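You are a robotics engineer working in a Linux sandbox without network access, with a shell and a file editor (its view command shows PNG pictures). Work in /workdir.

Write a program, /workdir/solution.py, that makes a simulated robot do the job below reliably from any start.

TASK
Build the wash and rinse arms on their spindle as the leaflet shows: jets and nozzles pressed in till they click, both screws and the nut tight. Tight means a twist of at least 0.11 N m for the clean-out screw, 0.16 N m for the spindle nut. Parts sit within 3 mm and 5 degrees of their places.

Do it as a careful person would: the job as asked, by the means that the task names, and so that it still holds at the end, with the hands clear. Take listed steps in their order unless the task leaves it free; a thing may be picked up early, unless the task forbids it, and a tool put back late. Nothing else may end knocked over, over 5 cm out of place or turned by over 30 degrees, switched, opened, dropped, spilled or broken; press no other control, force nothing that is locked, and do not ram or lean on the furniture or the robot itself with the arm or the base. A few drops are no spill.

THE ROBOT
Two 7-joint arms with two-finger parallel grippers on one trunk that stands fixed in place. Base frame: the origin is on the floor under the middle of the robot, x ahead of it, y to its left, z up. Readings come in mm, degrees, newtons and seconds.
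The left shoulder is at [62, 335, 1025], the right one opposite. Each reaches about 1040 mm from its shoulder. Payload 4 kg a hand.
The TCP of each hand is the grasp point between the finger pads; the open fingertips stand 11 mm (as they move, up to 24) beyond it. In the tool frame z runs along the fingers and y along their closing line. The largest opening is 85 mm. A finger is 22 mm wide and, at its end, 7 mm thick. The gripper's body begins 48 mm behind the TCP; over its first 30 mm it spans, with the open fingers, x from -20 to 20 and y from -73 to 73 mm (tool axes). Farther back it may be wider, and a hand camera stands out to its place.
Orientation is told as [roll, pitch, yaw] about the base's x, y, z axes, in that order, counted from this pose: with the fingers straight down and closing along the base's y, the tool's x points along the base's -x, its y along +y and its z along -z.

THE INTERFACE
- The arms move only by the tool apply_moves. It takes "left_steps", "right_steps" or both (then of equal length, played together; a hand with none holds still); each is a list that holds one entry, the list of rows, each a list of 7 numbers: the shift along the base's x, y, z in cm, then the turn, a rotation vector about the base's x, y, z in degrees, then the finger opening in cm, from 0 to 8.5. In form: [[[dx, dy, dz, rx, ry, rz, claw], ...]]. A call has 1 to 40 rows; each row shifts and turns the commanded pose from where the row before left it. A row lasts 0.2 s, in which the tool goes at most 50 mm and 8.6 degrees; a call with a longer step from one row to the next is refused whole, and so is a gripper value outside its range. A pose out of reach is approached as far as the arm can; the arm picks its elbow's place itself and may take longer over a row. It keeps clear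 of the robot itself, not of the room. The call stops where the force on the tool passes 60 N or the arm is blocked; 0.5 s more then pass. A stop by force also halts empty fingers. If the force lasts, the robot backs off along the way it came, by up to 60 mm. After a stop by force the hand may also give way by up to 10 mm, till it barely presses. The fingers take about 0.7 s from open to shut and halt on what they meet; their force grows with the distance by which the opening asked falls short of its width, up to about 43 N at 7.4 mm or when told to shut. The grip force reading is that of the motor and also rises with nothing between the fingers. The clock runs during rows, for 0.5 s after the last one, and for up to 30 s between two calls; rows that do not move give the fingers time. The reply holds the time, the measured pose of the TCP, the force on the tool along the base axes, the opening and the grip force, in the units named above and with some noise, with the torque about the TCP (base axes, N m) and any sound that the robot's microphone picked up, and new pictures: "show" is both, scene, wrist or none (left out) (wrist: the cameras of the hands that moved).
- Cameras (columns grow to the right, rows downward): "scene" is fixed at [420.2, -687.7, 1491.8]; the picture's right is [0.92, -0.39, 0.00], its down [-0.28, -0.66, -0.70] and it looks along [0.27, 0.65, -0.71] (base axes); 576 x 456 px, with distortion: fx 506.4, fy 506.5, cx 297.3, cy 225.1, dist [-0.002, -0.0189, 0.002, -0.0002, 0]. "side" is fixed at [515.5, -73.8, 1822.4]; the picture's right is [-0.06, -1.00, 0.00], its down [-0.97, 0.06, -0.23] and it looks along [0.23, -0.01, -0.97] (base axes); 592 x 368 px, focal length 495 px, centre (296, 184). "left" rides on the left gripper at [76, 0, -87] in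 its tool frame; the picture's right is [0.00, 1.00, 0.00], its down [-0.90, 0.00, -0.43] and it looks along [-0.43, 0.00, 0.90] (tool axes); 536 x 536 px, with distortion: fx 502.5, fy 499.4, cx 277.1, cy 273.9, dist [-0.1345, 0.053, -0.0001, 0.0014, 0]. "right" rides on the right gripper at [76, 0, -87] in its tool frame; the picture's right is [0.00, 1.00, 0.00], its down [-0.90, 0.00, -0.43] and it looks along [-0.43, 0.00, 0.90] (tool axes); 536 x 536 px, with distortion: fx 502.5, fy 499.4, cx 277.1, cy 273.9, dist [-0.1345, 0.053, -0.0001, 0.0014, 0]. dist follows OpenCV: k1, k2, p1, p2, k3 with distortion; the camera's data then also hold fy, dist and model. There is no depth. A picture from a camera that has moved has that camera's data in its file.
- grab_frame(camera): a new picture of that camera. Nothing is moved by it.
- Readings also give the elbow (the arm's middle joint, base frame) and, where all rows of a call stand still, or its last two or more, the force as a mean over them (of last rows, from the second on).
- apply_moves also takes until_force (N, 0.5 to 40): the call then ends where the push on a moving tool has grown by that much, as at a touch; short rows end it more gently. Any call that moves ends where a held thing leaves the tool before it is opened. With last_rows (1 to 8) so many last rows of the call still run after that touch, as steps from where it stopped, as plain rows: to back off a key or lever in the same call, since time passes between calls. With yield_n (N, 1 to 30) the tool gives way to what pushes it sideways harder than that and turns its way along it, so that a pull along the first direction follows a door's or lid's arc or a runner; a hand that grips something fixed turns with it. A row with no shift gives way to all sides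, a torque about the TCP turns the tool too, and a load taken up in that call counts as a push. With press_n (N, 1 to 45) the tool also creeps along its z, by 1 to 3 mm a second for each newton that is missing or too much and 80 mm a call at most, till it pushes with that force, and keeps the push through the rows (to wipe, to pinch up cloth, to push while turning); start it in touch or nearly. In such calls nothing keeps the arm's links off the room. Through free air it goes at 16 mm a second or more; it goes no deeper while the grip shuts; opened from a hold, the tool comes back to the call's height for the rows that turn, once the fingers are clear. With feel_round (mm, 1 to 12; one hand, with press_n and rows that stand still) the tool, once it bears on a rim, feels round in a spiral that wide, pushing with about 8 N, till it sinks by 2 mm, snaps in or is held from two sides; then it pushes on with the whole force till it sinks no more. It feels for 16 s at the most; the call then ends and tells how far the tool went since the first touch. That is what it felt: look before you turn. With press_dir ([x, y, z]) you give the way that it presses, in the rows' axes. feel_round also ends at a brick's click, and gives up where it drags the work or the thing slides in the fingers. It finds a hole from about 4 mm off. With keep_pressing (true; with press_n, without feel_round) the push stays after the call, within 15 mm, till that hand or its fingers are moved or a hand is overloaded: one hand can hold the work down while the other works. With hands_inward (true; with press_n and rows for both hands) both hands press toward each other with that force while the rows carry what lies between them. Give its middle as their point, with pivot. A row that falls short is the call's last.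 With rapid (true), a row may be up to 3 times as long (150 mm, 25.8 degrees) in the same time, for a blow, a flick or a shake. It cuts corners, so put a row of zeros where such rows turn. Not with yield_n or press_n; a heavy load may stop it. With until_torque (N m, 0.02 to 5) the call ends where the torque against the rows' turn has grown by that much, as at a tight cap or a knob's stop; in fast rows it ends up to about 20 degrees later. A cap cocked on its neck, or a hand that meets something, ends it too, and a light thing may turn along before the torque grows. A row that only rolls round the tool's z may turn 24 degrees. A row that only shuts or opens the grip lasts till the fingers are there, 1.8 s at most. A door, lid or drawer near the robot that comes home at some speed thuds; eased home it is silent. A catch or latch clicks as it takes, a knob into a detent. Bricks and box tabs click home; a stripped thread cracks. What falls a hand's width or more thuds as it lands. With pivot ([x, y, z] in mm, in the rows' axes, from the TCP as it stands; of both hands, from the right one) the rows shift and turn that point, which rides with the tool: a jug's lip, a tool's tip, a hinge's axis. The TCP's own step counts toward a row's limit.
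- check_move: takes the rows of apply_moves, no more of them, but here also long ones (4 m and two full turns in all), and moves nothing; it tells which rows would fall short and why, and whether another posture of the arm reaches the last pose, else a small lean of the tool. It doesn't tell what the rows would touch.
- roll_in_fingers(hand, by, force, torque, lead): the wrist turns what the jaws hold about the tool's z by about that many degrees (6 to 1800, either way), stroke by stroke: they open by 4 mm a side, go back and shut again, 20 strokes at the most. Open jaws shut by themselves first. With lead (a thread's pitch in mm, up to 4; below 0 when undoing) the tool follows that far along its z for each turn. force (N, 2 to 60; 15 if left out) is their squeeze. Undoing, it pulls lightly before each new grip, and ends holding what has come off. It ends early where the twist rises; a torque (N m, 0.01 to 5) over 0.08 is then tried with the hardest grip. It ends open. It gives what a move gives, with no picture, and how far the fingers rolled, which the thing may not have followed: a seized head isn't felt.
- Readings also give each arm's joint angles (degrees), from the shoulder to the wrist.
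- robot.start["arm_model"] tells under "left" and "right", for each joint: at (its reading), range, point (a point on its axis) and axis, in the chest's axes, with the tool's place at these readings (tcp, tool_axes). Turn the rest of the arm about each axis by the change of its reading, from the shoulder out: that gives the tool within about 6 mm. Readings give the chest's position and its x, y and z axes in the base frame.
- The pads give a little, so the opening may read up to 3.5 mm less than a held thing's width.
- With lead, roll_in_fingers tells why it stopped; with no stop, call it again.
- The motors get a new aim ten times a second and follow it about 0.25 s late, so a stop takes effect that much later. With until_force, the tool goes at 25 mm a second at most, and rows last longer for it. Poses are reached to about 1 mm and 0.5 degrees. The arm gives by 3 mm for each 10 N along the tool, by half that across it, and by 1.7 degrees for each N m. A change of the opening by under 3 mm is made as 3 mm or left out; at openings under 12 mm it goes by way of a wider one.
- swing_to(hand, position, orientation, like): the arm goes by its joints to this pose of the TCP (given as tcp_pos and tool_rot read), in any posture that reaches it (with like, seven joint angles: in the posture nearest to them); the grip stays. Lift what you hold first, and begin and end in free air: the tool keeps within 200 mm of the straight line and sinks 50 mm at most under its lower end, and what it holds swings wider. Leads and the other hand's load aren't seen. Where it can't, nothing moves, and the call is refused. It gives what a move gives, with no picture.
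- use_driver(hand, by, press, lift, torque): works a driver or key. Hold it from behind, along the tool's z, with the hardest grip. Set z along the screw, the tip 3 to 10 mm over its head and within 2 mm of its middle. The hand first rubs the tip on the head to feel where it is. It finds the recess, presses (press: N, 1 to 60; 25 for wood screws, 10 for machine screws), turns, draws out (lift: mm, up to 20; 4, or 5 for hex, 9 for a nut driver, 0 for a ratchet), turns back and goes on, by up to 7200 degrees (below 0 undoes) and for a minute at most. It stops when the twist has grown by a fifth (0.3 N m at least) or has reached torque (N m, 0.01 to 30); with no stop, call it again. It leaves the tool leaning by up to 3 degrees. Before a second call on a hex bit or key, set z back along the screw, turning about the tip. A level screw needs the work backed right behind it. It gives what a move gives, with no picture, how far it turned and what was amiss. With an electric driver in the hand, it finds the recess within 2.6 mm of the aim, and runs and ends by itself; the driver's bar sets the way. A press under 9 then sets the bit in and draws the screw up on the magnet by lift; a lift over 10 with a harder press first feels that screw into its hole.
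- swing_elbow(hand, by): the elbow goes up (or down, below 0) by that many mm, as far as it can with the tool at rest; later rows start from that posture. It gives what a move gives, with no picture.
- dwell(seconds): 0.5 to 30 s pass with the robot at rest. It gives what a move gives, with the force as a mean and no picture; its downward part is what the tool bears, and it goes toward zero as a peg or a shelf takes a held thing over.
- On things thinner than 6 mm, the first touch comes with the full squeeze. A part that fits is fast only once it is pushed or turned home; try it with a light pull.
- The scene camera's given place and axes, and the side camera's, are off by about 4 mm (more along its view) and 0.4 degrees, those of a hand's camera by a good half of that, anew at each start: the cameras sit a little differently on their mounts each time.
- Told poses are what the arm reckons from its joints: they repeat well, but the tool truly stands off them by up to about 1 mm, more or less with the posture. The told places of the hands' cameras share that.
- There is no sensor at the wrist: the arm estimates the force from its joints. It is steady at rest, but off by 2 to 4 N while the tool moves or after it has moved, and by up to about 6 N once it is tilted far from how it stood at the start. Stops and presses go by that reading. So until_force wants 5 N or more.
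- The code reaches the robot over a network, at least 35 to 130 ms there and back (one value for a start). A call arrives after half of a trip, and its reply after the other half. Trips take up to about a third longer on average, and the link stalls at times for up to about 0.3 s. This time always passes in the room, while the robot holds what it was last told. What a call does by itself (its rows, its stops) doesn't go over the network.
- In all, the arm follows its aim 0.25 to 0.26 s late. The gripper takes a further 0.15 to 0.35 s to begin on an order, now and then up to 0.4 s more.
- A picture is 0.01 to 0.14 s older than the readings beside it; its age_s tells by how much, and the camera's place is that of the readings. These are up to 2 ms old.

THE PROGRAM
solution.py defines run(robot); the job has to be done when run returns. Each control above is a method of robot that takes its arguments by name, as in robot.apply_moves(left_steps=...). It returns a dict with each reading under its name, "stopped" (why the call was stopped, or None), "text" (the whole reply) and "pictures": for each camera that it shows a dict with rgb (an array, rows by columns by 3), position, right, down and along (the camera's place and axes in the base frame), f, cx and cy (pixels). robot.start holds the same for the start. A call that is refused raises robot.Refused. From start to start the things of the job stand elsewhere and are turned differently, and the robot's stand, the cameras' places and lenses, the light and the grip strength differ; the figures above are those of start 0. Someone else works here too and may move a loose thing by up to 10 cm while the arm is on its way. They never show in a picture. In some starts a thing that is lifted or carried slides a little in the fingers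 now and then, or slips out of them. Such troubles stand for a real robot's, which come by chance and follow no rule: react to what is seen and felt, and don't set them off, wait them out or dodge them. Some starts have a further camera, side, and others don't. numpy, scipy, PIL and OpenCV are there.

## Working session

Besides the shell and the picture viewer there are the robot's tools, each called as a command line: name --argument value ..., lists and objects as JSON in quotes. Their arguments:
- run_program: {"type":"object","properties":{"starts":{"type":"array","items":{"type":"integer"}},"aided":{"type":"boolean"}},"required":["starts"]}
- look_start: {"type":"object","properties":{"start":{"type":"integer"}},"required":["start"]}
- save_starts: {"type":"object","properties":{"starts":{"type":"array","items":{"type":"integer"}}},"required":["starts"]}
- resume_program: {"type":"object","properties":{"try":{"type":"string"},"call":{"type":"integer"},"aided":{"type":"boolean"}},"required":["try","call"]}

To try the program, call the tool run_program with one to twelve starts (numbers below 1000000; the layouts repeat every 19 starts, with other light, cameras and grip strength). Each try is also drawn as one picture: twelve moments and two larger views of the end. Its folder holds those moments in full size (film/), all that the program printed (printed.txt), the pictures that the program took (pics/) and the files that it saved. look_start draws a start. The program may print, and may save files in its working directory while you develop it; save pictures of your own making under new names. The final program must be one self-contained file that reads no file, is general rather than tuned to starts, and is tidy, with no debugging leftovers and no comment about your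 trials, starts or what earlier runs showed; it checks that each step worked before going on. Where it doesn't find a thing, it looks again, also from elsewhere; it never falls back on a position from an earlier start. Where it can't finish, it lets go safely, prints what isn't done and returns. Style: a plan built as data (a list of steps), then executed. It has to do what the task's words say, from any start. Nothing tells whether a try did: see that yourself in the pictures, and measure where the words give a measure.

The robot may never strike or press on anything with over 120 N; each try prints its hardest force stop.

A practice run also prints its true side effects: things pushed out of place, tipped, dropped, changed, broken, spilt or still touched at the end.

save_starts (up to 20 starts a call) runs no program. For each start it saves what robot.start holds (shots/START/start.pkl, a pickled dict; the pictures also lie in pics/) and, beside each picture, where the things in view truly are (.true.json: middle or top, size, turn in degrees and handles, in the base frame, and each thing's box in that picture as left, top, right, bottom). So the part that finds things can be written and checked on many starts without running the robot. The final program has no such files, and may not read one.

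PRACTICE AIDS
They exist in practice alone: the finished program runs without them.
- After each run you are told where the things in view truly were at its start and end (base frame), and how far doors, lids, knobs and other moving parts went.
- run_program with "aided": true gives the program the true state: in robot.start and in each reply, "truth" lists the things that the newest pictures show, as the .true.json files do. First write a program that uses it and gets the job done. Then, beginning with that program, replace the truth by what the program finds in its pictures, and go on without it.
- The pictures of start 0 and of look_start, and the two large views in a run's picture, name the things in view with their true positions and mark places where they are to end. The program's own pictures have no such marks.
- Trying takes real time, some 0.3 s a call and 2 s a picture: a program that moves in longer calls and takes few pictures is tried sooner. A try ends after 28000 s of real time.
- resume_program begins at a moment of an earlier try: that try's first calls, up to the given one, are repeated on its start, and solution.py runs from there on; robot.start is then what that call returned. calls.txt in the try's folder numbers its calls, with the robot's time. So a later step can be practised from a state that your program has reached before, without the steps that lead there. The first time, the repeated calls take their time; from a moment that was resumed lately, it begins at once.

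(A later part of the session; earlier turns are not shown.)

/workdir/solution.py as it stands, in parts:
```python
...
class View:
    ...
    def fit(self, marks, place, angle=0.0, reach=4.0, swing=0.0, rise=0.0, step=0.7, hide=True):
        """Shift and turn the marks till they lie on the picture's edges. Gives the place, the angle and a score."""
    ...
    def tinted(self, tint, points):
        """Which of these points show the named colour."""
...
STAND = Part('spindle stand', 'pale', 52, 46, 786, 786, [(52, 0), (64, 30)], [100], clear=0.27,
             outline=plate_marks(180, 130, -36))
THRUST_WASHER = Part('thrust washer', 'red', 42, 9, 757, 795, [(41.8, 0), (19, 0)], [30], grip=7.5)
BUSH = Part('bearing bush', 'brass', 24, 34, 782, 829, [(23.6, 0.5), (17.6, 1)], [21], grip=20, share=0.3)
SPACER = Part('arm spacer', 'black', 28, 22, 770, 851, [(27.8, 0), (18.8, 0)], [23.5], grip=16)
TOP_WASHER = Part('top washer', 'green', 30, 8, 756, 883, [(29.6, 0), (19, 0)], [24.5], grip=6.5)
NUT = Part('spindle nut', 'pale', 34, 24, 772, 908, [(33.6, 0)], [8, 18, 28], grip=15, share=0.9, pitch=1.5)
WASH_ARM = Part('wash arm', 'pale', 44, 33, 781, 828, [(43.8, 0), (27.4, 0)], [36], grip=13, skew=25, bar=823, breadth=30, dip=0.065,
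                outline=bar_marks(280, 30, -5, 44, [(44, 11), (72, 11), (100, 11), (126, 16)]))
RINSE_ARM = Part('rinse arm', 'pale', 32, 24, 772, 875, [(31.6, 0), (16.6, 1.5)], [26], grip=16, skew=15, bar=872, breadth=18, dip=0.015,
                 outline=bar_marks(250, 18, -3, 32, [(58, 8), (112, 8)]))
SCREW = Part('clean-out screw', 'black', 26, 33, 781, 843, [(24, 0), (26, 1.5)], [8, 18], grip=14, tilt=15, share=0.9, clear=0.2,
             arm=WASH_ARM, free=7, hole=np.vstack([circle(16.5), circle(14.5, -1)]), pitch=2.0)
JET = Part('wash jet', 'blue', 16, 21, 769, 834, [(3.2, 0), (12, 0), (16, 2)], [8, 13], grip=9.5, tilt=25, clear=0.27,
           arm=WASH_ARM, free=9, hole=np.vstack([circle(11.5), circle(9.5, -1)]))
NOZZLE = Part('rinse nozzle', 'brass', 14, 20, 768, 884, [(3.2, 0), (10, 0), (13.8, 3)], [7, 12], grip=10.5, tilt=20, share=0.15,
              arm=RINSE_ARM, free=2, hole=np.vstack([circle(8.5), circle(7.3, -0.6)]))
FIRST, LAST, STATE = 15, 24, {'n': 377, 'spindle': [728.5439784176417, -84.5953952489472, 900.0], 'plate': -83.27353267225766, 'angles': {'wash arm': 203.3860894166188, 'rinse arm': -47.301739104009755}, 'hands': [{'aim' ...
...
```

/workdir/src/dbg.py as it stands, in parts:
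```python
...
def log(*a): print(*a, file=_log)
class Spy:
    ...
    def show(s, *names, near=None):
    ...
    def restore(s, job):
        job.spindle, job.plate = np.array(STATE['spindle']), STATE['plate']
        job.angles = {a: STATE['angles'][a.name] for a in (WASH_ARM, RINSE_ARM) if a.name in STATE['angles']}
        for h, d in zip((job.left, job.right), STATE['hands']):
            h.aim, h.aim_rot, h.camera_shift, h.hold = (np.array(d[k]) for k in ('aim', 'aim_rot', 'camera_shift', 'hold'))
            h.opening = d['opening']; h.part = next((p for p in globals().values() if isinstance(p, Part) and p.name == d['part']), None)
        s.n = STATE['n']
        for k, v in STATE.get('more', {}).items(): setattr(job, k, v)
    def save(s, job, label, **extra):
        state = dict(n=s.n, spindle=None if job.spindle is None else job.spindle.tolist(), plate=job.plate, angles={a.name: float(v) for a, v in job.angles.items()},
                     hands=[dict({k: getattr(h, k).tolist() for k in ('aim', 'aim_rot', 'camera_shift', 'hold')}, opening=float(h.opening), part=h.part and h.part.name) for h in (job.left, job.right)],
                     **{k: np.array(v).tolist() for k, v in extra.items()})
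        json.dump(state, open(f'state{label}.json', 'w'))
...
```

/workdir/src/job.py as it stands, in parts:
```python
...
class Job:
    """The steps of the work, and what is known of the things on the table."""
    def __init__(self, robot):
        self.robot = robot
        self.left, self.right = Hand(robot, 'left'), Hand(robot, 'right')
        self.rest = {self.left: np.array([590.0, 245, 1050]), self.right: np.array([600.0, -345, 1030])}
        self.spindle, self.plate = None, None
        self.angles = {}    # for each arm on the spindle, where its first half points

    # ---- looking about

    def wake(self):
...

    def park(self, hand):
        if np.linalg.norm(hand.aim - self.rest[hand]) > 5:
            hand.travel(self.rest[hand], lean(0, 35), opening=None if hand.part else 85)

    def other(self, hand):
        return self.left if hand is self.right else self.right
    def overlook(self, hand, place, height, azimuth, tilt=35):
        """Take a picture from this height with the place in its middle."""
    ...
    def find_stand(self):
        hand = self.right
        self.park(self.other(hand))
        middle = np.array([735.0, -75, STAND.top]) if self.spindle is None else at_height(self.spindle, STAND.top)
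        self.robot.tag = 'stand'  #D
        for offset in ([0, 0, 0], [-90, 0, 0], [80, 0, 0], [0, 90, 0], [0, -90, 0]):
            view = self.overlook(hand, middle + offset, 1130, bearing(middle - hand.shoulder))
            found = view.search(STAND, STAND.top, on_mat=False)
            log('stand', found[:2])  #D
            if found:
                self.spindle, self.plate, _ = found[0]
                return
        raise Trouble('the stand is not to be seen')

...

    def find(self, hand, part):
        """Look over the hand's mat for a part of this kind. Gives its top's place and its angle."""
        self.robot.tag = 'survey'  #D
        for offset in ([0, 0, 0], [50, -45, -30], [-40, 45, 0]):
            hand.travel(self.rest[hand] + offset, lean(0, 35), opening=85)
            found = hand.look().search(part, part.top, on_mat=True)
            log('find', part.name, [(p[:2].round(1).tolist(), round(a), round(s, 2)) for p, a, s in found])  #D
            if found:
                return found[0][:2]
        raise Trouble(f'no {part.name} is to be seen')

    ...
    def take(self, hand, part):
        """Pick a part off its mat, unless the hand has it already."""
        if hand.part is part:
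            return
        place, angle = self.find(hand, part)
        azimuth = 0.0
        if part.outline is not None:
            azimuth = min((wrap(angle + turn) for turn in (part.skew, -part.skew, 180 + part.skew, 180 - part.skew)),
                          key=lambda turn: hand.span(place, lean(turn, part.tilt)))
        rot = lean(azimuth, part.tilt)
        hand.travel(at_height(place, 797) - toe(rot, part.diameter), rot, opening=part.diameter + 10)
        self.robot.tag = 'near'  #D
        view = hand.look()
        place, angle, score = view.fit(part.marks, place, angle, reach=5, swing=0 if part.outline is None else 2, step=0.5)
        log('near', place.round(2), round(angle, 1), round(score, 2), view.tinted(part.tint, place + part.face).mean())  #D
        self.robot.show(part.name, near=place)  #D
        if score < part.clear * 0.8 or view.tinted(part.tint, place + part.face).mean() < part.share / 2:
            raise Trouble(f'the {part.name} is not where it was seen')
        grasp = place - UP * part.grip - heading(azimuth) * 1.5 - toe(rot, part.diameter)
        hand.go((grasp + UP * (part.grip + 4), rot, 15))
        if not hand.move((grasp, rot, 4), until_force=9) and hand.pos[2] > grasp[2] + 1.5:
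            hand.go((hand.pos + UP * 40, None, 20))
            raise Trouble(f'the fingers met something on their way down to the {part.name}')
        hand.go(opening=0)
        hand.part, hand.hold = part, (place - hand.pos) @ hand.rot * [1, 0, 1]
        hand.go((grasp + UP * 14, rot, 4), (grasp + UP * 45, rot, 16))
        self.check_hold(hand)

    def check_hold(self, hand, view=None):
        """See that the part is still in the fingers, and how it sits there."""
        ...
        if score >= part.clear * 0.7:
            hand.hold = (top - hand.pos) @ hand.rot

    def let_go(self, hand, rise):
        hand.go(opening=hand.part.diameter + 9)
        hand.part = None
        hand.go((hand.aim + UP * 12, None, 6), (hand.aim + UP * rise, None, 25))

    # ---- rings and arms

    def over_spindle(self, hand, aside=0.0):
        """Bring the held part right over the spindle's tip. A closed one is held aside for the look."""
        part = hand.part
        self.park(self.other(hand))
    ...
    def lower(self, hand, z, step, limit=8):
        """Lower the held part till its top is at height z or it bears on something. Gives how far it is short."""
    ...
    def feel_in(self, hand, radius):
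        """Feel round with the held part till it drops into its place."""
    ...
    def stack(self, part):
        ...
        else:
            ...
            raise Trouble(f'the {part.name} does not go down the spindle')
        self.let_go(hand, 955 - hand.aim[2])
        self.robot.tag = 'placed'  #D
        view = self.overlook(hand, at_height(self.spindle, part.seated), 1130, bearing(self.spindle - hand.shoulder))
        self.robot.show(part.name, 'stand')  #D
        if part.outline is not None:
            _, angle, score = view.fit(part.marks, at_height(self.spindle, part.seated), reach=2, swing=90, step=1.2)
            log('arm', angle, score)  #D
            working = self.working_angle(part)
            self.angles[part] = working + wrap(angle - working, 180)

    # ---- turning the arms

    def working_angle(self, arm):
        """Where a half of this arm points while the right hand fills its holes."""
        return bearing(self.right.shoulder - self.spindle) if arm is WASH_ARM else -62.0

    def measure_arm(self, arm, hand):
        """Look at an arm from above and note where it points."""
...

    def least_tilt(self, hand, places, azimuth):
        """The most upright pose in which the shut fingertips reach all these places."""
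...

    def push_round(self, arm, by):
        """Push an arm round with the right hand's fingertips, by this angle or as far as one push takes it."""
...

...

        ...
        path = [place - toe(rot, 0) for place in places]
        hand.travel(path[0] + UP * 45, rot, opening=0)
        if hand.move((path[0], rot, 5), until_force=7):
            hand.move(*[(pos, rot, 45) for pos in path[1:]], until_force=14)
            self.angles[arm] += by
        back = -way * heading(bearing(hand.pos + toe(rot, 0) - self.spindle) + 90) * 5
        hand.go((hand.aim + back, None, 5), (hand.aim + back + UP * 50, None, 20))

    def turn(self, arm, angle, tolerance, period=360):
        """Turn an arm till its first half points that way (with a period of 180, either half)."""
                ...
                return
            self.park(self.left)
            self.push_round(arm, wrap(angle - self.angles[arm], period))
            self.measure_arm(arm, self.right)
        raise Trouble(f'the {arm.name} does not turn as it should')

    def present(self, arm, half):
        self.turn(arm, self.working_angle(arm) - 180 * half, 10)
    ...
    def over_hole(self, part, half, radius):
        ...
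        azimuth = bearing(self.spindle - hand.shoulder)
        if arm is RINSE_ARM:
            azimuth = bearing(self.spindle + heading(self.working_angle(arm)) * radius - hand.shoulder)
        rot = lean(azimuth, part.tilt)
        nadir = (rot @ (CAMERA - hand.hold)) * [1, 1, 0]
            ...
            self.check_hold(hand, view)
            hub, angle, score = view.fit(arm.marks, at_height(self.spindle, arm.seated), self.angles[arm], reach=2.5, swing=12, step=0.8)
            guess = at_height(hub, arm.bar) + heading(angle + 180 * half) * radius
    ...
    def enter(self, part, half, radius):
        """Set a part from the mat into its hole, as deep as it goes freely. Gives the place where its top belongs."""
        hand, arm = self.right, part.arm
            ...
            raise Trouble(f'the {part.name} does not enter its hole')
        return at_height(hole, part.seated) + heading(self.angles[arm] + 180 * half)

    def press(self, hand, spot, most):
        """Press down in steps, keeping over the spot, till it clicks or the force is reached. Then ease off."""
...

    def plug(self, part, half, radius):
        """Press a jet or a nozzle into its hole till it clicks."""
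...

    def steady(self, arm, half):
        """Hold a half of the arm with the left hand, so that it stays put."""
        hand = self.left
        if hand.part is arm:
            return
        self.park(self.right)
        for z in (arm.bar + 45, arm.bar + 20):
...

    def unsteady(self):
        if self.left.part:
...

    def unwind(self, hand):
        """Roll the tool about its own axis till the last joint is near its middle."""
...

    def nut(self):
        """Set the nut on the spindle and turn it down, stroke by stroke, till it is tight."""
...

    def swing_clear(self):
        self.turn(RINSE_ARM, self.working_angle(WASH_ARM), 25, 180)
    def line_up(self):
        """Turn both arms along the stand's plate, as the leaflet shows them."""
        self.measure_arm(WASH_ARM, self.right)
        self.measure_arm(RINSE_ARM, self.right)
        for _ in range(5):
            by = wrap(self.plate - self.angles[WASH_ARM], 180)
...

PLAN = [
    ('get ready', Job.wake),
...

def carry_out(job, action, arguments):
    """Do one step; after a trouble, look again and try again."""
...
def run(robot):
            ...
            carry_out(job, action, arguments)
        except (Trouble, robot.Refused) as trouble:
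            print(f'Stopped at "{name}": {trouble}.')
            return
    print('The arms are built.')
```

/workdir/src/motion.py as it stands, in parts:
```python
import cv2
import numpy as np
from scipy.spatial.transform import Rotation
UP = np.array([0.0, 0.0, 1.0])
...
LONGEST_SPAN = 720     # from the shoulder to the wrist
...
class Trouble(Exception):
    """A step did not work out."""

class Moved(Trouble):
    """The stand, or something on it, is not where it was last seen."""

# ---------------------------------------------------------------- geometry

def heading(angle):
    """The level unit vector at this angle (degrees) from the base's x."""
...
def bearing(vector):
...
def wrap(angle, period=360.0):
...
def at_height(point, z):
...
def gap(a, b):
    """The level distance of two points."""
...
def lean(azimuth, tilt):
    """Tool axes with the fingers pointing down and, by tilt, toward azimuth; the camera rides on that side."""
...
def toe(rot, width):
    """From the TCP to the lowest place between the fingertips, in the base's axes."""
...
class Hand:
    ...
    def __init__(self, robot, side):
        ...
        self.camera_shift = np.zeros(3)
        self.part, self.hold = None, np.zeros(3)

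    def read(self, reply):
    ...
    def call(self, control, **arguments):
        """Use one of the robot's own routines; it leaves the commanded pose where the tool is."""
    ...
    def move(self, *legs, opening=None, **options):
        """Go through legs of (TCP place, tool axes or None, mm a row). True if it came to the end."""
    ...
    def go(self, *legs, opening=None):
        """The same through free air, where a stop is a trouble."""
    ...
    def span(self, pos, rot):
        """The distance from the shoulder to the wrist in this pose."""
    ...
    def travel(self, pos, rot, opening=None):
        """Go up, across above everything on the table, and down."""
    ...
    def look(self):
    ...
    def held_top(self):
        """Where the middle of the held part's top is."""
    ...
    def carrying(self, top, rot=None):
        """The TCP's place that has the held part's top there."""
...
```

```bash
cd /workdir && python - <<'E'
p='src/job.py'; s=open(p).read()
def rep(a,b,n=1):
    global s
    assert a in s, a
    s=s.replace(a,b,n)
def cut(a,b,new):
    global s
    i=s.index(a); j=s.index(b,i); s=s[:i]+new+s[j:]
rep("""        self.angles = {}    # for each arm on the spindle, where its first half points
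""","""        self.angles = {}        # for each arm on the spindle, where its first half points
        self.steadied = False   # whether the left hand holds the rinse arm on the spindle
        self.spot = None        # where the top of the screw, jet or nozzle in work belongs
""")
rep("""    def park(self, hand):
""","""    def park(self, hand):
        if hand is self.left and self.steadied:
            self.steadied = False
            self.let_go(hand, 60)
""")
rep("""                self.spindle, self.plate, _ = found[0]
                return
""","""                self.spindle, plate, _ = found[0]
                for arm in self.angles:
                    self.angles[arm] += wrap(plate - self.plate, 180)
                    self.sight_arm(view, arm)
                self.plate = plate
                return
""")
rep("""    def find(self, hand, part):""",'''    def sight_plate(self, view):
        """See that the stand is still there."""
        place, angle, score = view.fit(STAND.marks, at_height(self.spindle, STAND.top), self.plate, reach=6, swing=4, step=1.0)
        log('plate', place.round(1), round(angle, 1), round(score, 2))  #D
        if score < STAND.clear:
            raise Moved('the stand is not where it was')
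        self.plate = angle

    def sight_arm(self, view, arm):
        """Note where an arm on the spindle points."""
        _, angle, score = view.fit(arm.outline, at_height(self.spindle, arm.seated), self.angles[arm], reach=3, swing=90, step=1.2)
        log('arm', arm.name, round(angle, 1), round(score, 2), 'expected', round(self.angles[arm], 1))  #D
        self.robot.show(arm.name, 'stand')  #D
        if score < 0.25:
            raise Trouble(f'the {arm.name} is not to be seen on the spindle')
        self.angles[arm] += wrap(angle - self.angles[arm], 180)

    def survey(self):
        """Look at the stand from above and note where its arms point."""
        self.park(self.left)
        self.robot.tag = 'arm'  #D
        view = self.overlook(self.right, at_height(self.spindle, 850), 1150, bearing(self.spindle - self.right.shoulder))
        self.sight_plate(view)
        for arm in self.angles:
            self.sight_arm(view, arm)
        return view

    def find(self, hand, part):''')
cut("    def measure_arm(self","    def least_tilt","")
rep("""        hand.part, hand.hold = part, (place - hand.pos) @ hand.rot * [1, 0, 1]
""","""        hand.part, hand.hold, hand.origin = part, (place - hand.pos) @ hand.rot * [1, 0, 1], (place, rot)
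""")
rep("""        hand.go(opening=hand.part.diameter + 9)
        hand.part = None
""","""        hand.go(opening=hand.width + 10)
        hand.part = None
""")
rep("""    # ---- rings and arms
""",'''    def give_up(self, hand):
        """Put back what the hand holds, and get it clear."""
        if hand.part:
            place, rot = hand.origin
            hand.travel(hand.carrying(place + UP * 40, rot), rot)
            self.lower(hand, place[2], 4)
        self.let_go(hand, 30)
        self.park(hand)

    # ---- rings and arms
''')
cut("        self.let_go(hand, 955 - hand.aim[2])","    # ---- turning the arms",'''        self.let_go(hand, 955 - hand.aim[2])

    def see_stacked(self, part):
        """See that a ring or an arm lies on its seat."""
        self.robot.tag = 'placed'  #D
        seat = at_height(self.spindle, part.seated)
        view = self.overlook(self.left, seat, 1130, bearing(self.spindle - self.left.shoulder))
        self.robot.show(part.name, 'stand')  #D
        self.sight_plate(view)
        if part.outline is not None:
            self.angles[part] = self.working_angle(part)
            self.sight_arm(view, part)
        log('seen', part.name, view.tinted(part.tint, seat + part.face).mean(), view.fit(part.rims, seat, reach=2)[2])  #D

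''')
rep("""        hand.travel(path[0] + UP * 45, rot, opening=0)
        if hand.move((path[0], rot, 5), until_force=7):
            hand.move(*[(pos, rot, 45) for pos in path[1:]], until_force=14)
            self.angles[arm] += by
""","""        self.park(self.left)
        hand.travel(path[0] + UP * (NUT.seated + 5 - z), rot, opening=0)
        if hand.move((path[0], rot, 5), until_force=9):
            hand.move(*[(pos, rot, 45) for pos in path[1:]], until_force=14)
            self.angles[arm] += by
""")
rep("""(hand.aim + back + UP * 50, None, 20))
""","""(at_height(hand.aim + back, 945), None, 20))
        self.survey()
""")
rep("""            self.park(self.left)
            self.push_round(arm, wrap(angle - self.angles[arm], period))
            self.measure_arm(arm, self.right)
""","""            self.push_round(arm, wrap(angle - self.angles[arm], period))
""")
rep("view.fit(arm.marks, at_height(self.spindle, arm.seated), self.angles[arm], reach=2.5, swing=12","view.fit(arm.marks, at_height(self.spindle, arm.seated), self.angles[arm], reach=2.5, swing=12")
rep(''' as deep as it goes freely. Gives the place where its top belongs."""''',''' as deep as it goes freely."""''')
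rep("""        if arm is RINSE_ARM:
            self.steady(arm, 1 - half)
""","""        if arm is WASH_ARM:
            self.park(self.left)
        elif not self.steadied:
            self.steady(arm, 1 - half)
""")
rep("        return at_height(hole, part.seated) + heading(self.angles[arm] + 180 * half)\n","        self.spot = at_height(hole, part.seated) + heading(self.angles[arm] + 180 * half)\n")
cut("    def plug(self","    def steady(self",'''    def press_home(self, part, radius):
        """Press a jet or a nozzle in till it clicks: in the grip first, then with the shut fingertips."""
        hand, spot = self.right, self.spot
        if hand.part:
            for _ in range(2):
                self.press(hand, spot, 30)
                self.robot.tag = 'pressed'; hand.look(); self.robot.show(part.name, part.arm.name, near=spot)  #D
                if hand.clicked:
                    break
                self.check_hold(hand)
                if gap(hand.held_top(), spot) < 1.5:
                    break
                hand.move((hand.carrying(at_height(spot, hand.held_top()[2])), None, 1))
            self.let_go(hand, 22)
        if not hand.clicked:
            rot = self.least_tilt(hand, [spot], bearing(hand.rot[:, 0]))
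            hand.hold = toe(rot, 0) @ rot
            hand.go((hand.carrying(spot + UP * 14, rot), rot, 10), opening=0)
            hand.move((hand.carrying(spot - UP * (1 + part.arm.dip * radius)), None, 2))
            self.press(hand, spot, 42)
            hand.go((hand.aim + UP * 25, None, 10))
        self.robot.tag = 'done'; hand.look(); self.robot.show(part.name, part.arm.name, near=spot)  #D
        log('CLICKED', hand.clicked)  #D
        if not hand.clicked:
            raise Trouble(f'the {part.name} does not click')

''')
rep("""        if hand.part is arm:
            return
""","")
rep("""        hand.go(opening=0)
        hand.part = arm
""","""        self.steadied = True
        hand.go(opening=0)
        if abs(hand.width - arm.breadth) > 3:
            self.park(hand)
            raise Trouble(f'the {arm.name} is not in the fingers')
""")
cut("    def unsteady(self","    def unwind(self",'''    def stand_back(self):
        self.park(self.right)
        self.park(self.left)

    def tighten_screw(self):
        """Let the screw stand in its hole, take it from straight above and turn it tight."""
        hand = self.right
        hand.go(opening=SCREW.diameter + 12)
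        hand.part = None
        rot = lean(bearing(self.spindle - hand.shoulder), 0)
        hand.go((self.spot - UP * 10 - toe(rot, SCREW.diameter), rot, 5))
        self.robot.tag = 'stood'; hand.look(); self.robot.show(SCREW.name, WASH_ARM.name, near=self.spot)  #D
        turned_by = 0
        for _ in range(3):
            hand.call('roll_in_fingers', by=1440, force=15, torque=0.25, lead=SCREW.pitch)
            turned_by += hand.reply['fingers rolled']
            if hand.stopped:
                break
        tight = 'twist' in (hand.stopped or '')
        log('SCREW', turned_by, hand.stopped)  #D
        hand.opening = hand.width
        hand.go((hand.aim + UP * 70, None, 20))
        self.unwind(hand)
        if not tight:
            raise Trouble('the clean-out screw does not get tight')
        self.survey()
        self.robot.show(SCREW.name, near=self.spot)  #D

''')
cut("    def nut(self","    def swing_clear",'''    def set_nut(self):
        """Set the nut on the spindle's stud, down to where its thread begins."""
        hand = self.left
        self.take(hand, NUT)
        self.over_spindle(hand, aside=32)
        short = self.lower(hand, NUT.seated, 2, limit=6)
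        log('nut entered', round(short, 1))  #D
        if short > 12:
            self.feel_in(hand, 3)
            log('nut felt', hand.held_top().round(1))  #D
        if not 5 < hand.held_top()[2] - NUT.seated < 12:
            hand.go((hand.aim + UP * 40, None, 10))
            raise Trouble('the spindle nut does not go onto its stud')
        hand.part = None

    def tighten_nut(self):
        """Turn the nut down, stroke by stroke, till two strokes have ended on a rising twist."""
        hand = self.left
        top, middle = hand.held_top(), bearing(self.spindle - hand.shoulder)

        def pose(angle, sunk=0.0):
            rot = lean(angle, NUT.tilt)
            return hand.carrying(top - UP * sunk, rot), rot

        def stroke(to, pitch):
            start = bearing(hand.aim_rot[:, 0])
            angles = np.linspace(start, to, int(abs(to - start) / 8) + 2)[1:]
            return [(*pose(angle, (start - angle) / 360 * pitch), 45) for angle in angles]

        half = max([10] + [a for a in range(15, 65, 5) if hand.span(*pose(middle + a)) < LONGEST_SPAN - 5])
        stops = 0
        while stops < 2 and top[2] > NUT.seated - 4:
            start = bearing(hand.rot[:, 0])
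            hand.move(*stroke(middle - half, NUT.pitch), until_torque=0.6)
            top = top - UP * max(start - bearing(hand.rot[:, 0]), 10) / 360 * NUT.pitch
            stops = stops + 1 if hand.stopped and top[2] < NUT.seated + 1.5 else 0
            log('stroke', round(start - bearing(hand.rot[:, 0]), 1), top.round(1), stops)  #D
            if stops < 2:
                hand.go(opening=NUT.diameter + 8)
                hand.go(*stroke(middle + half, 0))
                hand.go(opening=0)
        self.let_go(hand, 50)
        self.park(hand)
        if stops < 2:
            raise Trouble('the spindle nut does not get tight')

''')
cut("        self.measure_arm(WASH_ARM, self.right)\n        self.measure_arm(RINSE_ARM, self.right)\n        for","PLAN = [",'''        self.survey()
        for _ in range(6):
            by = wrap(self.plate - self.angles[WASH_ARM], 180)
            if abs(by) > 2.5:
                middle = self.angles[WASH_ARM] + by / 2 - np.sign(by) * 18
                self.turn(RINSE_ARM, middle + 90, max(8, 50 - abs(by) / 2), 180)
                self.push_round(WASH_ARM, by)
            elif abs(wrap(self.plate - self.angles[RINSE_ARM], 180)) > 2.5:
                self.turn(RINSE_ARM, self.plate, 2.5, 180)
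            else:
                return
        raise Trouble('the arms do not line up')


''')
cut("PLAN = [","def carry_out",'''def stacking(part):
    return [(f'slide the {part.name} down the spindle', Job.stack, part),
            (f'see the {part.name} on its seat', Job.see_stacked, part)]


def screwing(half):
    return [('set a clean-out screw into the wash arm', Job.enter, SCREW, half, 126),
            ('turn the clean-out screw tight', Job.tighten_screw)]


def plugging(part, half, radii):
    return [step for radius in radii for step in (
        (f'set a {part.name} into the {part.arm.name}', Job.enter, part, half, radius),
        (f'press the {part.name} till it clicks', Job.press_home, part, radius))]


PLAN = [
    ('get ready', Job.wake),
    ('find the stand', Job.find_stand),
    *stacking(THRUST_WASHER), *stacking(BUSH), *stacking(WASH_ARM),
    *screwing(0), *screwing(1),
    *plugging(JET, 1, (44, 72, 100)), *plugging(JET, 0, (44, 72, 100)),
    *stacking(SPACER), *stacking(RINSE_ARM),
    *plugging(NOZZLE, 0, (58, 112)), ('let go of the rinse arm', Job.stand_back),
    *plugging(NOZZLE, 1, (58, 112)), ('let go of the rinse arm', Job.stand_back),
    ('swing the rinse arm clear of the mat', Job.swing_clear),
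    *stacking(TOP_WASHER),
    ('set the spindle nut on', Job.set_nut),
    ('turn the spindle nut tight', Job.tighten_nut),
    ('line up the arms', Job.line_up),
    ('take the hands clear', Job.stand_back),
]


''')
rep("""            print(f'Stopped at "{name}": {trouble}.')
            return
""","""            print(f'Stopped, because {trouble}. Not done:', *(step[0] for step in PLAN[number:]), sep='\\n- ')
            for hand in (job.right, job.left):
                with contextlib.suppress(Trouble, robot.Refused):
                    job.give_up(hand)
            return
""")
# retries that would be unsafe are not made
rep("""        if stops < 2:
            raise Trouble('the spindle nut does not get tight')""","""        if stops < 2:
            raise Failure('the spindle nut does not get tight')""")
rep("except (Trouble, robot.Refused) as trouble:","except (Trouble, Failure, robot.Refused) as trouble:")
open(p,'w').write(s)
p='src/motion.py'; s=open(p).read()
rep("import cv2\n","import contextlib\n\nimport cv2\n")
rep('''"""A step did not work out."""''','''"""A step did not work out, and may be tried again."""''')
rep("# ---------------------------------------------------------------- geometry",'''class Failure(Exception):
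    """A step did not work out, and another attempt would not help."""


# ---------------------------------------------------------------- geometry''')
rep("self.part, self.hold = None, np.zeros(3)","self.part, self.hold, self.origin = None, np.zeros(3), None")
open(p,'w').write(s)
p='src/dbg.py'; s=open(p).read()
rep("        for k, v in STATE.get('more', {}).items(): setattr(job, k, v)\n","""        job.steadied, job.spot = STATE.get('steadied', False), None if STATE.get('spot') is None else np.array(STATE['spot'])
        for h, d in zip((job.left, job.right), STATE['hands']):
            h.clicked = d.get('clicked', False); h.origin = d.get('origin') and tuple(np.array(o) for o in d['origin'])
""")
rep("state = dict(n=s.n,","state = dict(n=s.n, steadied=job.steadied, spot=None if job.spot is None else job.spot.tolist(),")
rep("opening=float(h.opening), part","opening=float(h.opening), clicked=bool(h.clicked), origin=h.origin and [o.tolist() for o in h.origin], part")
open(p,'w').write(s)
E
python build.py dev && python -m pyflakes solution.py 2>/dev/null | head; python - <<'E'
import os; os.chdir('/tmp')
import runpy
g=runpy.run_path('/workdir/solution.py')
for i,s in enumerate(g['PLAN']): print(i,s[0],end=' | ')
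E
grep -n "measure_arm\|unsteady" /workdir/src/job.py; df -h /workdir | tail -1; du -sh /workdir/runs/023_start3
```

```text
0 get ready | 1 find the stand | 2 slide the thrust washer down the spindle | 3 see the thrust washer on its seat | 4 slide the bearing bush down the spindle | 5 see the bearing bush on its seat | 6 slide the wash arm down the spindle | 7 see the wash arm on its seat | 8 set a clean-out screw into the wash arm | 9 turn the clean-out screw tight | 10 set a clean-out screw into the wash arm | 11 turn the clean-out screw tight | 12 set a wash jet into the wash arm | 13 press the wash jet till it clicks | 14 set a wash jet into the wash arm | 15 press the wash jet till it clicks | 16 set a wash jet into the wash arm | 17 press the wash jet till it clicks | 18 set a wash jet into the wash arm | 19 press the wash jet till it clicks | 20 set a wash jet into the wash arm | 21 press the wash jet till it clicks | 22 set a wash jet into the wash arm | 23 press the wash jet till it clicks | 24 slide the arm spacer down the spindle | 25 see the arm spacer on its seat | 26 slide the rinse arm down the spindle | 27 see the rinse arm on its seat | 28 set a rinse nozzle into the rinse arm | 29 press the rinse nozzle till it clicks | 30 set a rinse nozzle into the rinse arm | 31 press the rinse nozzle till it clicks | 32 let go of the rinse arm | 33 set a rinse nozzle into the rinse arm | 34 press the rinse nozzle till it clicks | 35 set a rinse nozzle into the rinse arm | 36 press the rinse nozzle till it clicks | 37 let go of the rinse arm | 38 swing the rinse arm clear of the mat | 39 slide the top washer down the spindle | 40 see the top washer on its seat | 41 set the spindle nut on | 42 turn the spindle nut tight | 43 line up the arms | 44 take the hands clear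 | /dev/vda        252G  2.5G   79G   3% /
54M	/workdir/runs/023_start3
```

run_program --starts '[100,101,102,103,104,105,106,107]' --aided true

```text
start 100: the program ran to its end; ended at 1245 s after 657 calls; force stops 0; side effects: none; picture: runs/024_start100/film.png
truly, at the start (base frame, mm): spindle stand middle [727.0, -63.0, 820.0], turned -77.0 degrees; thrust washer middle [676.0, 336.0, 752.0], turned -96.0 degrees; bearing bush middle [670.0, 279.0, 765.0], turned -96.0 degrees; wash arm middle [818.0, 209.0, 764.0], turned -96.0 degrees; arm spacer middle [665.0, 225.0, 759.0], turned -96.0 degrees; rinse arm middle [745.0, 217.0, 760.0], turned -96.0 degrees; top washer middle [659.0, 171.0, 752.0], turned -96.0 degrees; clean-out screw middle [790.0, -420.0, 765.0], turned -90.0 degrees; clean-out screw middle [725.0, -420.0, 765.0], turned -90.0 degrees; wash jet middle [790.0, -265.0, 759.0], turned -90.0 degrees; wash jet middle [790.0, -315.0, 759.0], turned -90.0 degrees; wash jet middle [790.0, -365.0, 759.0], turned -90.0 degrees; wash jet middle [725.0, -265.0, 759.0], turned -90.0 degrees; wash jet middle [725.0, -315.0, 759.0], turned -90.0 degrees; wash jet middle [725.0, -365.0, 759.0], turned -90.0 degrees; rinse nozzle middle [660.0, -265.0, 758.0], turned -90.0 degrees
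truly, at the end (base frame, mm): spindle stand middle [727.0, -63.0, 820.0], turned -77.0 degrees; thrust washer middle [728.0, -63.0, 790.0], turned -105.0 degrees; bearing bush middle [728.0, -63.0, 812.0], turned -103.0 degrees; wash arm middle [728.0, -63.0, 811.0], turned 103.0 degrees; arm spacer middle [728.0, -64.0, 840.0], turned -131.0 degrees; rinse arm middle [728.0, -63.0, 863.0], turned 103.0 degrees; top washer middle [728.0, -63.0, 879.0], turned 131.0 degrees; clean-out screw middle [700.0, 59.0, 827.0], turned -170.0 degrees; clean-out screw middle [756.0, -186.0, 827.0], turned 11.0 degrees; wash jet middle [751.0, -161.0, 824.0], turned 10.0 degrees; wash jet middle [738.0, -106.0, 824.0], turned 10.0 degrees; wash jet middle [744.0, -134.0, 824.0], turned 11.0 degrees; wash jet middle [706.0, 34.0, 824.0], turned -169.0 degrees; wash jet middle [719.0, -21.0, 824.0], turned -168.0 degrees; wash jet middle [712.0, 7.0, 824.0], turned -168.0 degrees; rinse nozzle middle [741.0, -120.0, 874.0], turned -87.0 degrees
The arms are built.

start 101: the program ran to its end; ended at 1523 s after 770 calls; force stops 0; side effects: none; picture: runs/024_start101/film.png
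truly, at the start (base frame, mm): spindle stand middle [707.0, -62.0, 820.0], turned -64.0 degrees; thrust washer middle [651.0, 373.0, 752.0], turned -83.0 degrees; bearing bush middle [658.0, 315.0, 765.0], turned -83.0 degrees; wash arm middle [818.0, 281.0, 764.0], turned -83.0 degrees; arm spacer middle [665.0, 262.0, 759.0], turned -83.0 degrees; rinse arm middle [744.0, 271.0, 760.0], turned -83.0 degrees; top washer middle [671.0, 208.0, 752.0], turned -83.0 degrees; clean-out screw middle [790.0, -420.0, 765.0], turned -90.0 degrees; clean-out screw middle [725.0, -420.0, 765.0], turned -90.0 degrees; wash jet middle [790.0, -265.0, 759.0], turned -90.0 degrees; wash jet middle [790.0, -315.0, 759.0], turned -90.0 degrees; wash jet middle [790.0, -365.0, 759.0], turned -90.0 degrees; wash jet middle [725.0, -265.0, 759.0], turned -90.0 degrees; wash jet middle [725.0, -315.0, 759.0], turned -90.0 degrees; wash jet middle [725.0, -365.0, 759.0], turned -90.0 degrees; rinse nozzle middle [660.0, -265.0, 758.0], turned -90.0 degrees
truly, at the end (base frame, mm): spindle stand middle [707.0, -62.0, 820.0], turned -64.0 degrees; thrust washer middle [707.0, -62.0, 790.0], turned -117.0 degrees; bearing bush middle [707.0, -62.0, 812.0], turned -121.0 degrees; wash arm middle [708.0, -61.0, 811.0], turned -64.0 degrees; arm spacer middle [707.0, -62.0, 840.0], turned -114.0 degrees; rinse arm middle [708.0, -62.0, 863.0], turned -65.0 degrees; top washer middle [707.0, -62.0, 879.0], turned -23.0 degrees; clean-out screw middle [763.0, -175.0, 827.0], turned 25.0 degrees; clean-out screw middle [654.0, 52.0, 827.0], turned -157.0 degrees; wash jet middle [665.0, 29.0, 824.0], turned -150.0 degrees; wash jet middle [689.0, -22.0, 824.0], turned -151.0 degrees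; wash jet middle [677.0, 4.0, 824.0], turned -151.0 degrees; wash jet middle [751.0, -151.0, 824.0], turned 27.0 degrees; wash jet middle [727.0, -101.0, 824.0], turned 26.0 degrees; wash jet middle [739.0, -126.0, 824.0], turned 27.0 degrees; rinse nozzle middle [756.0, -163.0, 874.0], turned -78.0 degrees
Stopped, because the arms do not line up. Not done:
- line up the arms
- take the hands clear

start 102: the program ran to its end; ended at 967 s after 565 calls; force stops 0; side effects: none; picture: runs/024_start102/film.png
truly, at the start (base frame, mm): spindle stand middle [724.0, -69.0, 820.0], turned -81.0 degrees; thrust washer middle [651.0, 385.0, 752.0], turned -102.0 degrees; bearing bush middle [639.0, 329.0, 765.0], turned -102.0 degrees; wash arm middle [778.0, 243.0, 764.0], turned -102.0 degrees; arm spacer middle [627.0, 276.0, 759.0], turned -102.0 degrees; rinse arm middle [705.0, 259.0, 760.0], turned -102.0 degrees; top washer middle [615.0, 223.0, 752.0], turned -102.0 degrees; clean-out screw middle [790.0, -420.0, 765.0], turned -90.0 degrees; clean-out screw middle [725.0, -420.0, 765.0], turned -90.0 degrees; wash jet middle [790.0, -265.0, 759.0], turned -90.0 degrees; wash jet middle [790.0, -315.0, 759.0], turned -90.0 degrees; wash jet middle [790.0, -365.0, 759.0], turned -90.0 degrees; wash jet middle [725.0, -265.0, 759.0], turned -90.0 degrees; wash jet middle [725.0, -315.0, 759.0], turned -90.0 degrees; wash jet middle [725.0, -365.0, 759.0], turned -90.0 degrees; rinse nozzle middle [660.0, -265.0, 758.0], turned -90.0 degrees
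truly, at the end (base frame, mm): spindle stand middle [724.0, -69.0, 820.0], turned -81.0 degrees; thrust washer middle [724.0, -69.0, 790.0], turned -103.0 degrees; bearing bush middle [724.0, -69.0, 812.0], turned -94.0 degrees; wash arm middle [725.0, -69.0, 811.0], turned -153.0 degrees; arm spacer middle [725.0, -69.0, 840.0], turned -140.0 degrees; rinse arm middle [725.0, -69.0, 863.0], turned -62.0 degrees; top washer middle [615.0, 223.0, 752.0], turned -102.0 degrees; clean-out screw middle [837.0, -11.0, 827.0], turned 115.0 degrees; clean-out screw middle [613.0, -126.0, 827.0], turned -66.0 degrees; wash jet middle [661.0, -101.0, 824.0], turned -68.0 degrees; wash jet middle [686.0, -89.0, 824.0], turned -68.0 degrees; wash jet middle [636.0, -114.0, 824.0], turned -68.0 degrees; wash jet middle [814.0, -23.0, 824.0], turned 117.0 degrees; wash jet middle [764.0, -49.0, 824.0], turned 117.0 degrees; wash jet middle [789.0, -36.0, 824.0], turned 117.0 degrees; rinse nozzle middle [672.0, 30.0, 871.0], turned 103.0 degrees
Stopped, because the rinse nozzle does not click. Not done:
- press the rinse nozzle till it clicks
- set a rinse nozzle into the rinse arm
- press the rinse nozzle till it clicks
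- let go of the rinse arm
- swing the rinse arm clear of the mat
- slide the top washer down the spindle
- see the top washer on its seat
- set the spindle nut on
- turn the spindle nut tight
- line up the arms
- take the hands clear

start 103: the program ran to its end; ended at 1333 s after 754 calls; force stops 0; side effects: none; picture: runs/024_start103/film.png
truly, at the start (base frame, mm): spindle stand middle [735.0, -54.0, 820.0], turned -77.0 degrees; thrust washer middle [643.0, 348.0, 752.0], turned -94.0 degrees; bearing bush middle [639.0, 290.0, 765.0], turned -94.0 degrees; wash arm middle [788.0, 225.0, 764.0], turned -94.0 degrees; arm spacer middle [635.0, 236.0, 759.0], turned -94.0 degrees; rinse arm middle [714.0, 230.0, 760.0], turned -94.0 degrees; top washer middle [631.0, 183.0, 752.0], turned -94.0 degrees; clean-out screw middle [790.0, -420.0, 765.0], turned -90.0 degrees; clean-out screw middle [725.0, -420.0, 765.0], turned -90.0 degrees; wash jet middle [790.0, -265.0, 759.0], turned -90.0 degrees; wash jet middle [790.0, -315.0, 759.0], turned -90.0 degrees; wash jet middle [790.0, -365.0, 759.0], turned -90.0 degrees; wash jet middle [725.0, -265.0, 759.0], turned -90.0 degrees; wash jet middle [725.0, -315.0, 759.0], turned -90.0 degrees; wash jet middle [725.0, -365.0, 759.0], turned -90.0 degrees; rinse nozzle middle [660.0, -265.0, 758.0], turned -90.0 degrees
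truly, at the end (base frame, mm): spindle stand middle [735.0, -54.0, 820.0], turned -77.0 degrees; thrust washer middle [735.0, -54.0, 790.0], turned -99.0 degrees; bearing bush middle [735.0, -54.0, 812.0], turned -97.0 degrees; wash arm middle [736.0, -54.0, 811.0], turned 103.0 degrees; arm spacer middle [735.0, -55.0, 840.0], turned -125.0 degrees; rinse arm middle [735.0, -55.0, 863.0], turned 103.0 degrees; top washer middle [735.0, -54.0, 879.0], turned 132.0 degrees; clean-out screw middle [707.0, 68.0, 827.0], turned -169.0 degrees; clean-out screw middle [764.0, -177.0, 827.0], turned 10.0 degrees; wash jet middle [758.0, -152.0, 824.0], turned 13.0 degrees; wash jet middle [746.0, -97.0, 824.0], turned 11.0 degrees; wash jet middle [752.0, -124.0, 824.0], turned 13.0 degrees; wash jet middle [713.0, 43.0, 824.0], turned -167.0 degrees; wash jet middle [726.0, -11.0, 824.0], turned -168.0 degrees; wash jet middle [720.0, 16.0, 824.0], turned -168.0 degrees; rinse nozzle middle [711.0, 55.0, 874.0], turned 89.0 degrees
The arms are built.

start 104: the program ran to its end; ended at 1023 s after 616 calls; force stops 0; side effects: none; picture: runs/024_start104/film.png
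truly, at the start (base frame, mm): spindle stand middle [769.0, -76.0, 820.0], turned -104.0 degrees; thrust washer middle [597.0, 336.0, 752.0], turned -73.0 degrees; bearing bush middle [614.0, 281.0, 765.0], turned -73.0 degrees; wash arm middle [778.0, 274.0, 764.0], turned -73.0 degrees; arm spacer middle [630.0, 229.0, 759.0], turned -73.0 degrees; rinse arm middle [707.0, 253.0, 760.0], turned -73.0 degrees; top washer middle [646.0, 177.0, 752.0], turned -73.0 degrees; clean-out screw middle [790.0, -420.0, 765.0], turned -90.0 degrees; clean-out screw middle [725.0, -420.0, 765.0], turned -90.0 degrees; wash jet middle [790.0, -265.0, 759.0], turned -90.0 degrees; wash jet middle [790.0, -315.0, 759.0], turned -90.0 degrees; wash jet middle [790.0, -365.0, 759.0], turned -90.0 degrees; wash jet middle [725.0, -265.0, 759.0], turned -90.0 degrees; wash jet middle [725.0, -315.0, 759.0], turned -90.0 degrees; wash jet middle [725.0, -365.0, 759.0], turned -90.0 degrees; rinse nozzle middle [660.0, -265.0, 758.0], turned -90.0 degrees
truly, at the end (base frame, mm): spindle stand middle [769.0, -76.0, 820.0], turned -104.0 degrees; thrust washer middle [769.0, -76.0, 790.0], turned -114.0 degrees; bearing bush middle [768.0, -76.0, 812.0], turned -133.0 degrees; wash arm middle [769.0, -76.0, 811.0], turned 17.0 degrees; arm spacer middle [768.0, -76.0, 840.0], turned -113.0 degrees; rinse arm middle [768.0, -76.0, 863.0], turned 116.0 degrees; top washer middle [646.0, 177.0, 752.0], turned -73.0 degrees; clean-out screw middle [890.0, -39.0, 827.0], turned 110.0 degrees; clean-out screw middle [648.0, -112.0, 827.0], turned -75.0 degrees; wash jet middle [700.0, -96.0, 824.0], turned -71.0 degrees; wash jet middle [727.0, -88.0, 824.0], turned -71.0 degrees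; wash jet middle [673.0, -104.0, 824.0], turned -69.0 degrees; wash jet middle [865.0, -47.0, 824.0], turned 107.0 degrees; wash jet middle [811.0, -63.0, 824.0], turned 109.0 degrees; wash jet middle [838.0, -55.0, 824.0], turned 107.0 degrees; rinse nozzle middle [720.0, 25.0, 874.0], turned 101.0 degrees
Stopped, because the rinse nozzle does not click. Not done:
- press the rinse nozzle till it clicks
- let go of the rinse arm
- swing the rinse arm clear of the mat
- slide the top washer down the spindle
- see the top washer on its seat
- set the spindle nut on
- turn the spindle nut tight
- line up the arms
- take the hands clear

start 105: the program ran to its end; ended at 312 s after 131 calls; force stops 0; side effects: none; picture: runs/024_start105/film.png
truly, at the start (base frame, mm): spindle stand middle [717.0, -100.0, 820.0], turned -79.0 degrees; thrust washer middle [713.0, 376.0, 752.0], turned -113.0 degrees; bearing bush middle [690.0, 322.0, 765.0], turned -113.0 degrees; wash arm middle [810.0, 212.0, 764.0], turned -113.0 degrees; arm spacer middle [669.0, 273.0, 759.0], turned -113.0 degrees; rinse arm middle [742.0, 241.0, 760.0], turned -113.0 degrees; top washer middle [647.0, 223.0, 752.0], turned -113.0 degrees; clean-out screw middle [790.0, -420.0, 765.0], turned -90.0 degrees; clean-out screw middle [725.0, -420.0, 765.0], turned -90.0 degrees; wash jet middle [790.0, -265.0, 759.0], turned -90.0 degrees; wash jet middle [790.0, -315.0, 759.0], turned -90.0 degrees; wash jet middle [790.0, -365.0, 759.0], turned -90.0 degrees; wash jet middle [725.0, -265.0, 759.0], turned -90.0 degrees; wash jet middle [725.0, -315.0, 759.0], turned -90.0 degrees; wash jet middle [725.0, -365.0, 759.0], turned -90.0 degrees; rinse nozzle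 middle [660.0, -265.0, 758.0], turned -90.0 degrees
truly, at the end (base frame, mm): spindle stand middle [717.0, -100.0, 820.0], turned -79.0 degrees; thrust washer middle [718.0, -101.0, 790.0], turned -132.0 degrees; bearing bush middle [717.0, -101.0, 812.0], turned -136.0 degrees; wash arm middle [718.0, -101.0, 811.0], turned 22.0 degrees; arm spacer middle [669.0, 273.0, 759.0], turned -113.0 degrees; rinse arm middle [742.0, 241.0, 760.0], turned -113.0 degrees; top washer middle [647.0, 223.0, 752.0], turned -113.0 degrees; clean-out screw middle [790.0, -420.0, 765.0], turned -90.0 degrees; clean-out screw middle [835.0, -55.0, 827.0], turned 110.0 degrees; wash jet middle [790.0, -265.0, 759.0], turned -90.0 degrees; wash jet middle [790.0, -315.0, 759.0], turned -90.0 degrees; wash jet middle [790.0, -365.0, 759.0], turned -90.0 degrees; wash jet middle [725.0, -265.0, 759.0], turned -90.0 degrees; wash jet middle [725.0, -315.0, 759.0], turned -90.0 degrees; wash jet middle [725.0, -365.0, 759.0], turned -90.0 degrees; rinse nozzle middle [660.0, -265.0, 758.0], turned -90.0 degrees
Stopped, because the clean-out screw is not where it was seen. Not done:
- set a clean-out screw into the wash arm
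- turn the clean-out screw tight
- set a wash jet into the wash arm
- press the wash jet till it clicks
- set a wash jet into the wash arm
- press the wash jet till it clicks
- set a wash jet into the wash arm
- press the wash jet till it clicks
- set a wash jet into the wash arm
- press the wash jet till it clicks
- set a wash jet into the wash arm
- press the wash jet till it clicks
- set a wash jet into the wash arm
- press the wash jet till it clicks
- slide the arm spacer down the spindle
- see the arm spacer on its seat
- slide the rinse arm down the spindle
- see the rinse arm on its seat
- set a rinse nozzle into the rinse arm
- press the rinse nozzle till it clicks
- set a rinse nozzle into the rinse arm
- press the rinse nozzle till it clicks
- let go of the rinse arm
- set a rinse nozzle into the rinse arm
- press the rinse nozzle till it clicks
- set a rinse nozzle into the rinse arm
- press the rinse nozzle till it clicks
- let go of the rinse arm
- swing the rinse arm clear of the mat
- slide the top washer down the spindle
- see the top washer on its seat
- set the spindle nut on
- turn the spindle nut tight
- line up the arms
- take the hands clear

start 106: the program ran to its end; ended at 678 s after 330 calls; force stops 0; side effects: none; picture: runs/024_start106/film.png
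truly, at the start (base frame, mm): spindle stand middle [742.0, -119.0, 820.0], turned -85.0 degrees; thrust washer middle [599.0, 332.0, 752.0], turned -73.0 degrees; bearing bush middle [616.0, 276.0, 765.0], turned -73.0 degrees; wash arm middle [779.0, 269.0, 764.0], turned -73.0 degrees; arm spacer middle [631.0, 225.0, 759.0], turned -73.0 degrees; rinse arm middle [708.0, 248.0, 760.0], turned -73.0 degrees; top washer middle [647.0, 173.0, 752.0], turned -73.0 degrees; clean-out screw middle [790.0, -420.0, 765.0], turned -90.0 degrees; clean-out screw middle [725.0, -420.0, 765.0], turned -90.0 degrees; wash jet middle [790.0, -265.0, 759.0], turned -90.0 degrees; wash jet middle [790.0, -315.0, 759.0], turned -90.0 degrees; wash jet middle [790.0, -365.0, 759.0], turned -90.0 degrees; wash jet middle [725.0, -265.0, 759.0], turned -90.0 degrees; wash jet middle [725.0, -315.0, 759.0], turned -90.0 degrees; wash jet middle [725.0, -365.0, 759.0], turned -90.0 degrees; rinse nozzle middle [660.0, -265.0, 758.0], turned -90.0 degrees
truly, at the end (base frame, mm): spindle stand middle [742.0, -119.0, 820.0], turned -85.0 degrees; thrust washer middle [742.0, -119.0, 790.0], turned -101.0 degrees; bearing bush middle [742.0, -118.0, 812.0], turned -92.0 degrees; wash arm middle [742.0, -118.0, 811.0], turned 14.0 degrees; arm spacer middle [631.0, 225.0, 759.0], turned -73.0 degrees; rinse arm middle [708.0, 248.0, 760.0], turned -73.0 degrees; top washer middle [647.0, 173.0, 752.0], turned -73.0 degrees; clean-out screw middle [865.0, -89.0, 827.0], turned 103.0 degrees; clean-out screw middle [620.0, -148.0, 827.0], turned -78.0 degrees; wash jet middle [700.0, -129.0, 824.0], turned -73.0 degrees; wash jet middle [692.0, -372.0, 760.0], turned 13.0 degrees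; wash jet middle [673.0, -135.0, 824.0], turned -72.0 degrees; wash jet middle [840.0, -95.0, 824.0], turned 104.0 degrees; wash jet middle [785.0, -108.0, 824.0], turned 128.0 degrees; wash jet middle [812.0, -101.0, 824.0], turned 104.0 degrees; rinse nozzle middle [661.0, -264.0, 758.0], turned -90.0 degrees
Stopped, because the wash jet is not in the fingers. Not done:
- set a wash jet into the wash arm
- press the wash jet till it clicks
- slide the arm spacer down the spindle
- see the arm spacer on its seat
- slide the rinse arm down the spindle
- see the rinse arm on its seat
- set a rinse nozzle into the rinse arm
- press the rinse nozzle till it clicks
- set a rinse nozzle into the rinse arm
- press the rinse nozzle till it clicks
- let go of the rinse arm
- set a rinse nozzle into the rinse arm
- press the rinse nozzle till it clicks
- set a rinse nozzle into the rinse arm
- press the rinse nozzle till it clicks
- let go of the rinse arm
- swing the rinse arm clear of the mat
- slide the top washer down the spindle
- see the top washer on its seat
- set the spindle nut on
- turn the spindle nut tight
- line up the arms
- take the hands clear

start 107: the program ran to its end; ended at 619 s after 312 calls; force stops 0; side effects: none; picture: runs/024_start107/film.png
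truly, at the start (base frame, mm): spindle stand middle [715.0, -54.0, 820.0], turned -117.0 degrees; thrust washer middle [658.0, 340.0, 752.0], turned -86.0 degrees; bearing bush middle [662.0, 282.0, 765.0], turned -86.0 degrees; wash arm middle [820.0, 240.0, 764.0], turned -86.0 degrees; arm spacer middle [666.0, 228.0, 759.0], turned -86.0 degrees; rinse arm middle [746.0, 234.0, 760.0], turned -86.0 degrees; top washer middle [671.0, 174.0, 752.0], turned -86.0 degrees; clean-out screw middle [790.0, -420.0, 765.0], turned -90.0 degrees; clean-out screw middle [725.0, -420.0, 765.0], turned -90.0 degrees; wash jet middle [790.0, -265.0, 759.0], turned -90.0 degrees; wash jet middle [790.0, -315.0, 759.0], turned -90.0 degrees; wash jet middle [790.0, -365.0, 759.0], turned -90.0 degrees; wash jet middle [725.0, -265.0, 759.0], turned -90.0 degrees; wash jet middle [725.0, -315.0, 759.0], turned -90.0 degrees; wash jet middle [725.0, -365.0, 759.0], turned -90.0 degrees; rinse nozzle middle [660.0, -265.0, 758.0], turned -90.0 degrees
truly, at the end (base frame, mm): spindle stand middle [715.0, -54.0, 820.0], turned -117.0 degrees; thrust washer middle [715.0, -54.0, 790.0], turned -79.0 degrees; bearing bush middle [715.0, -54.0, 812.0], turned -85.0 degrees; wash arm middle [716.0, -54.0, 811.0], turned 26.0 degrees; arm spacer middle [666.0, 228.0, 759.0], turned -86.0 degrees; rinse arm middle [746.0, 234.0, 760.0], turned -86.0 degrees; top washer middle [670.0, 174.0, 752.0], turned -86.0 degrees; clean-out screw middle [829.0, 2.0, 827.0], turned 113.0 degrees; clean-out screw middle [603.0, -110.0, 827.0], turned -67.0 degrees; wash jet middle [651.0, -86.0, 824.0], turned -69.0 degrees; wash jet middle [677.0, -174.0, 748.0], turned 54.0 degrees; wash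 jet middle [676.0, -73.0, 824.0], turned -67.0 degrees; wash jet middle [805.0, -9.0, 824.0], turned 133.0 degrees; wash jet middle [755.0, -34.0, 824.0], turned 114.0 degrees; wash jet middle [780.0, -22.0, 824.0], turned 114.0 degrees; rinse nozzle middle [659.0, -265.0, 758.0], turned -90.0 degrees
Stopped, because no wash jet is to be seen. Not done:
- set a wash jet into the wash arm
- press the wash jet till it clicks
- slide the arm spacer down the spindle
- see the arm spacer on its seat
- slide the rinse arm down the spindle
- see the rinse arm on its seat
- set a rinse nozzle into the rinse arm
- press the rinse nozzle till it clicks
- set a rinse nozzle into the rinse arm
- press the rinse nozzle till it clicks
- let go of the rinse arm
- set a rinse nozzle into the rinse arm
- press the rinse nozzle till it clicks
- set a rinse nozzle into the rinse arm
- press the rinse nozzle till it clicks
- let go of the rinse arm
- swing the rinse arm clear of the mat
- slide the top washer down the spindle
- see the top washer on its seat
- set the spindle nut on
- turn the spindle nut tight
- line up the arms
- take the hands clear
```

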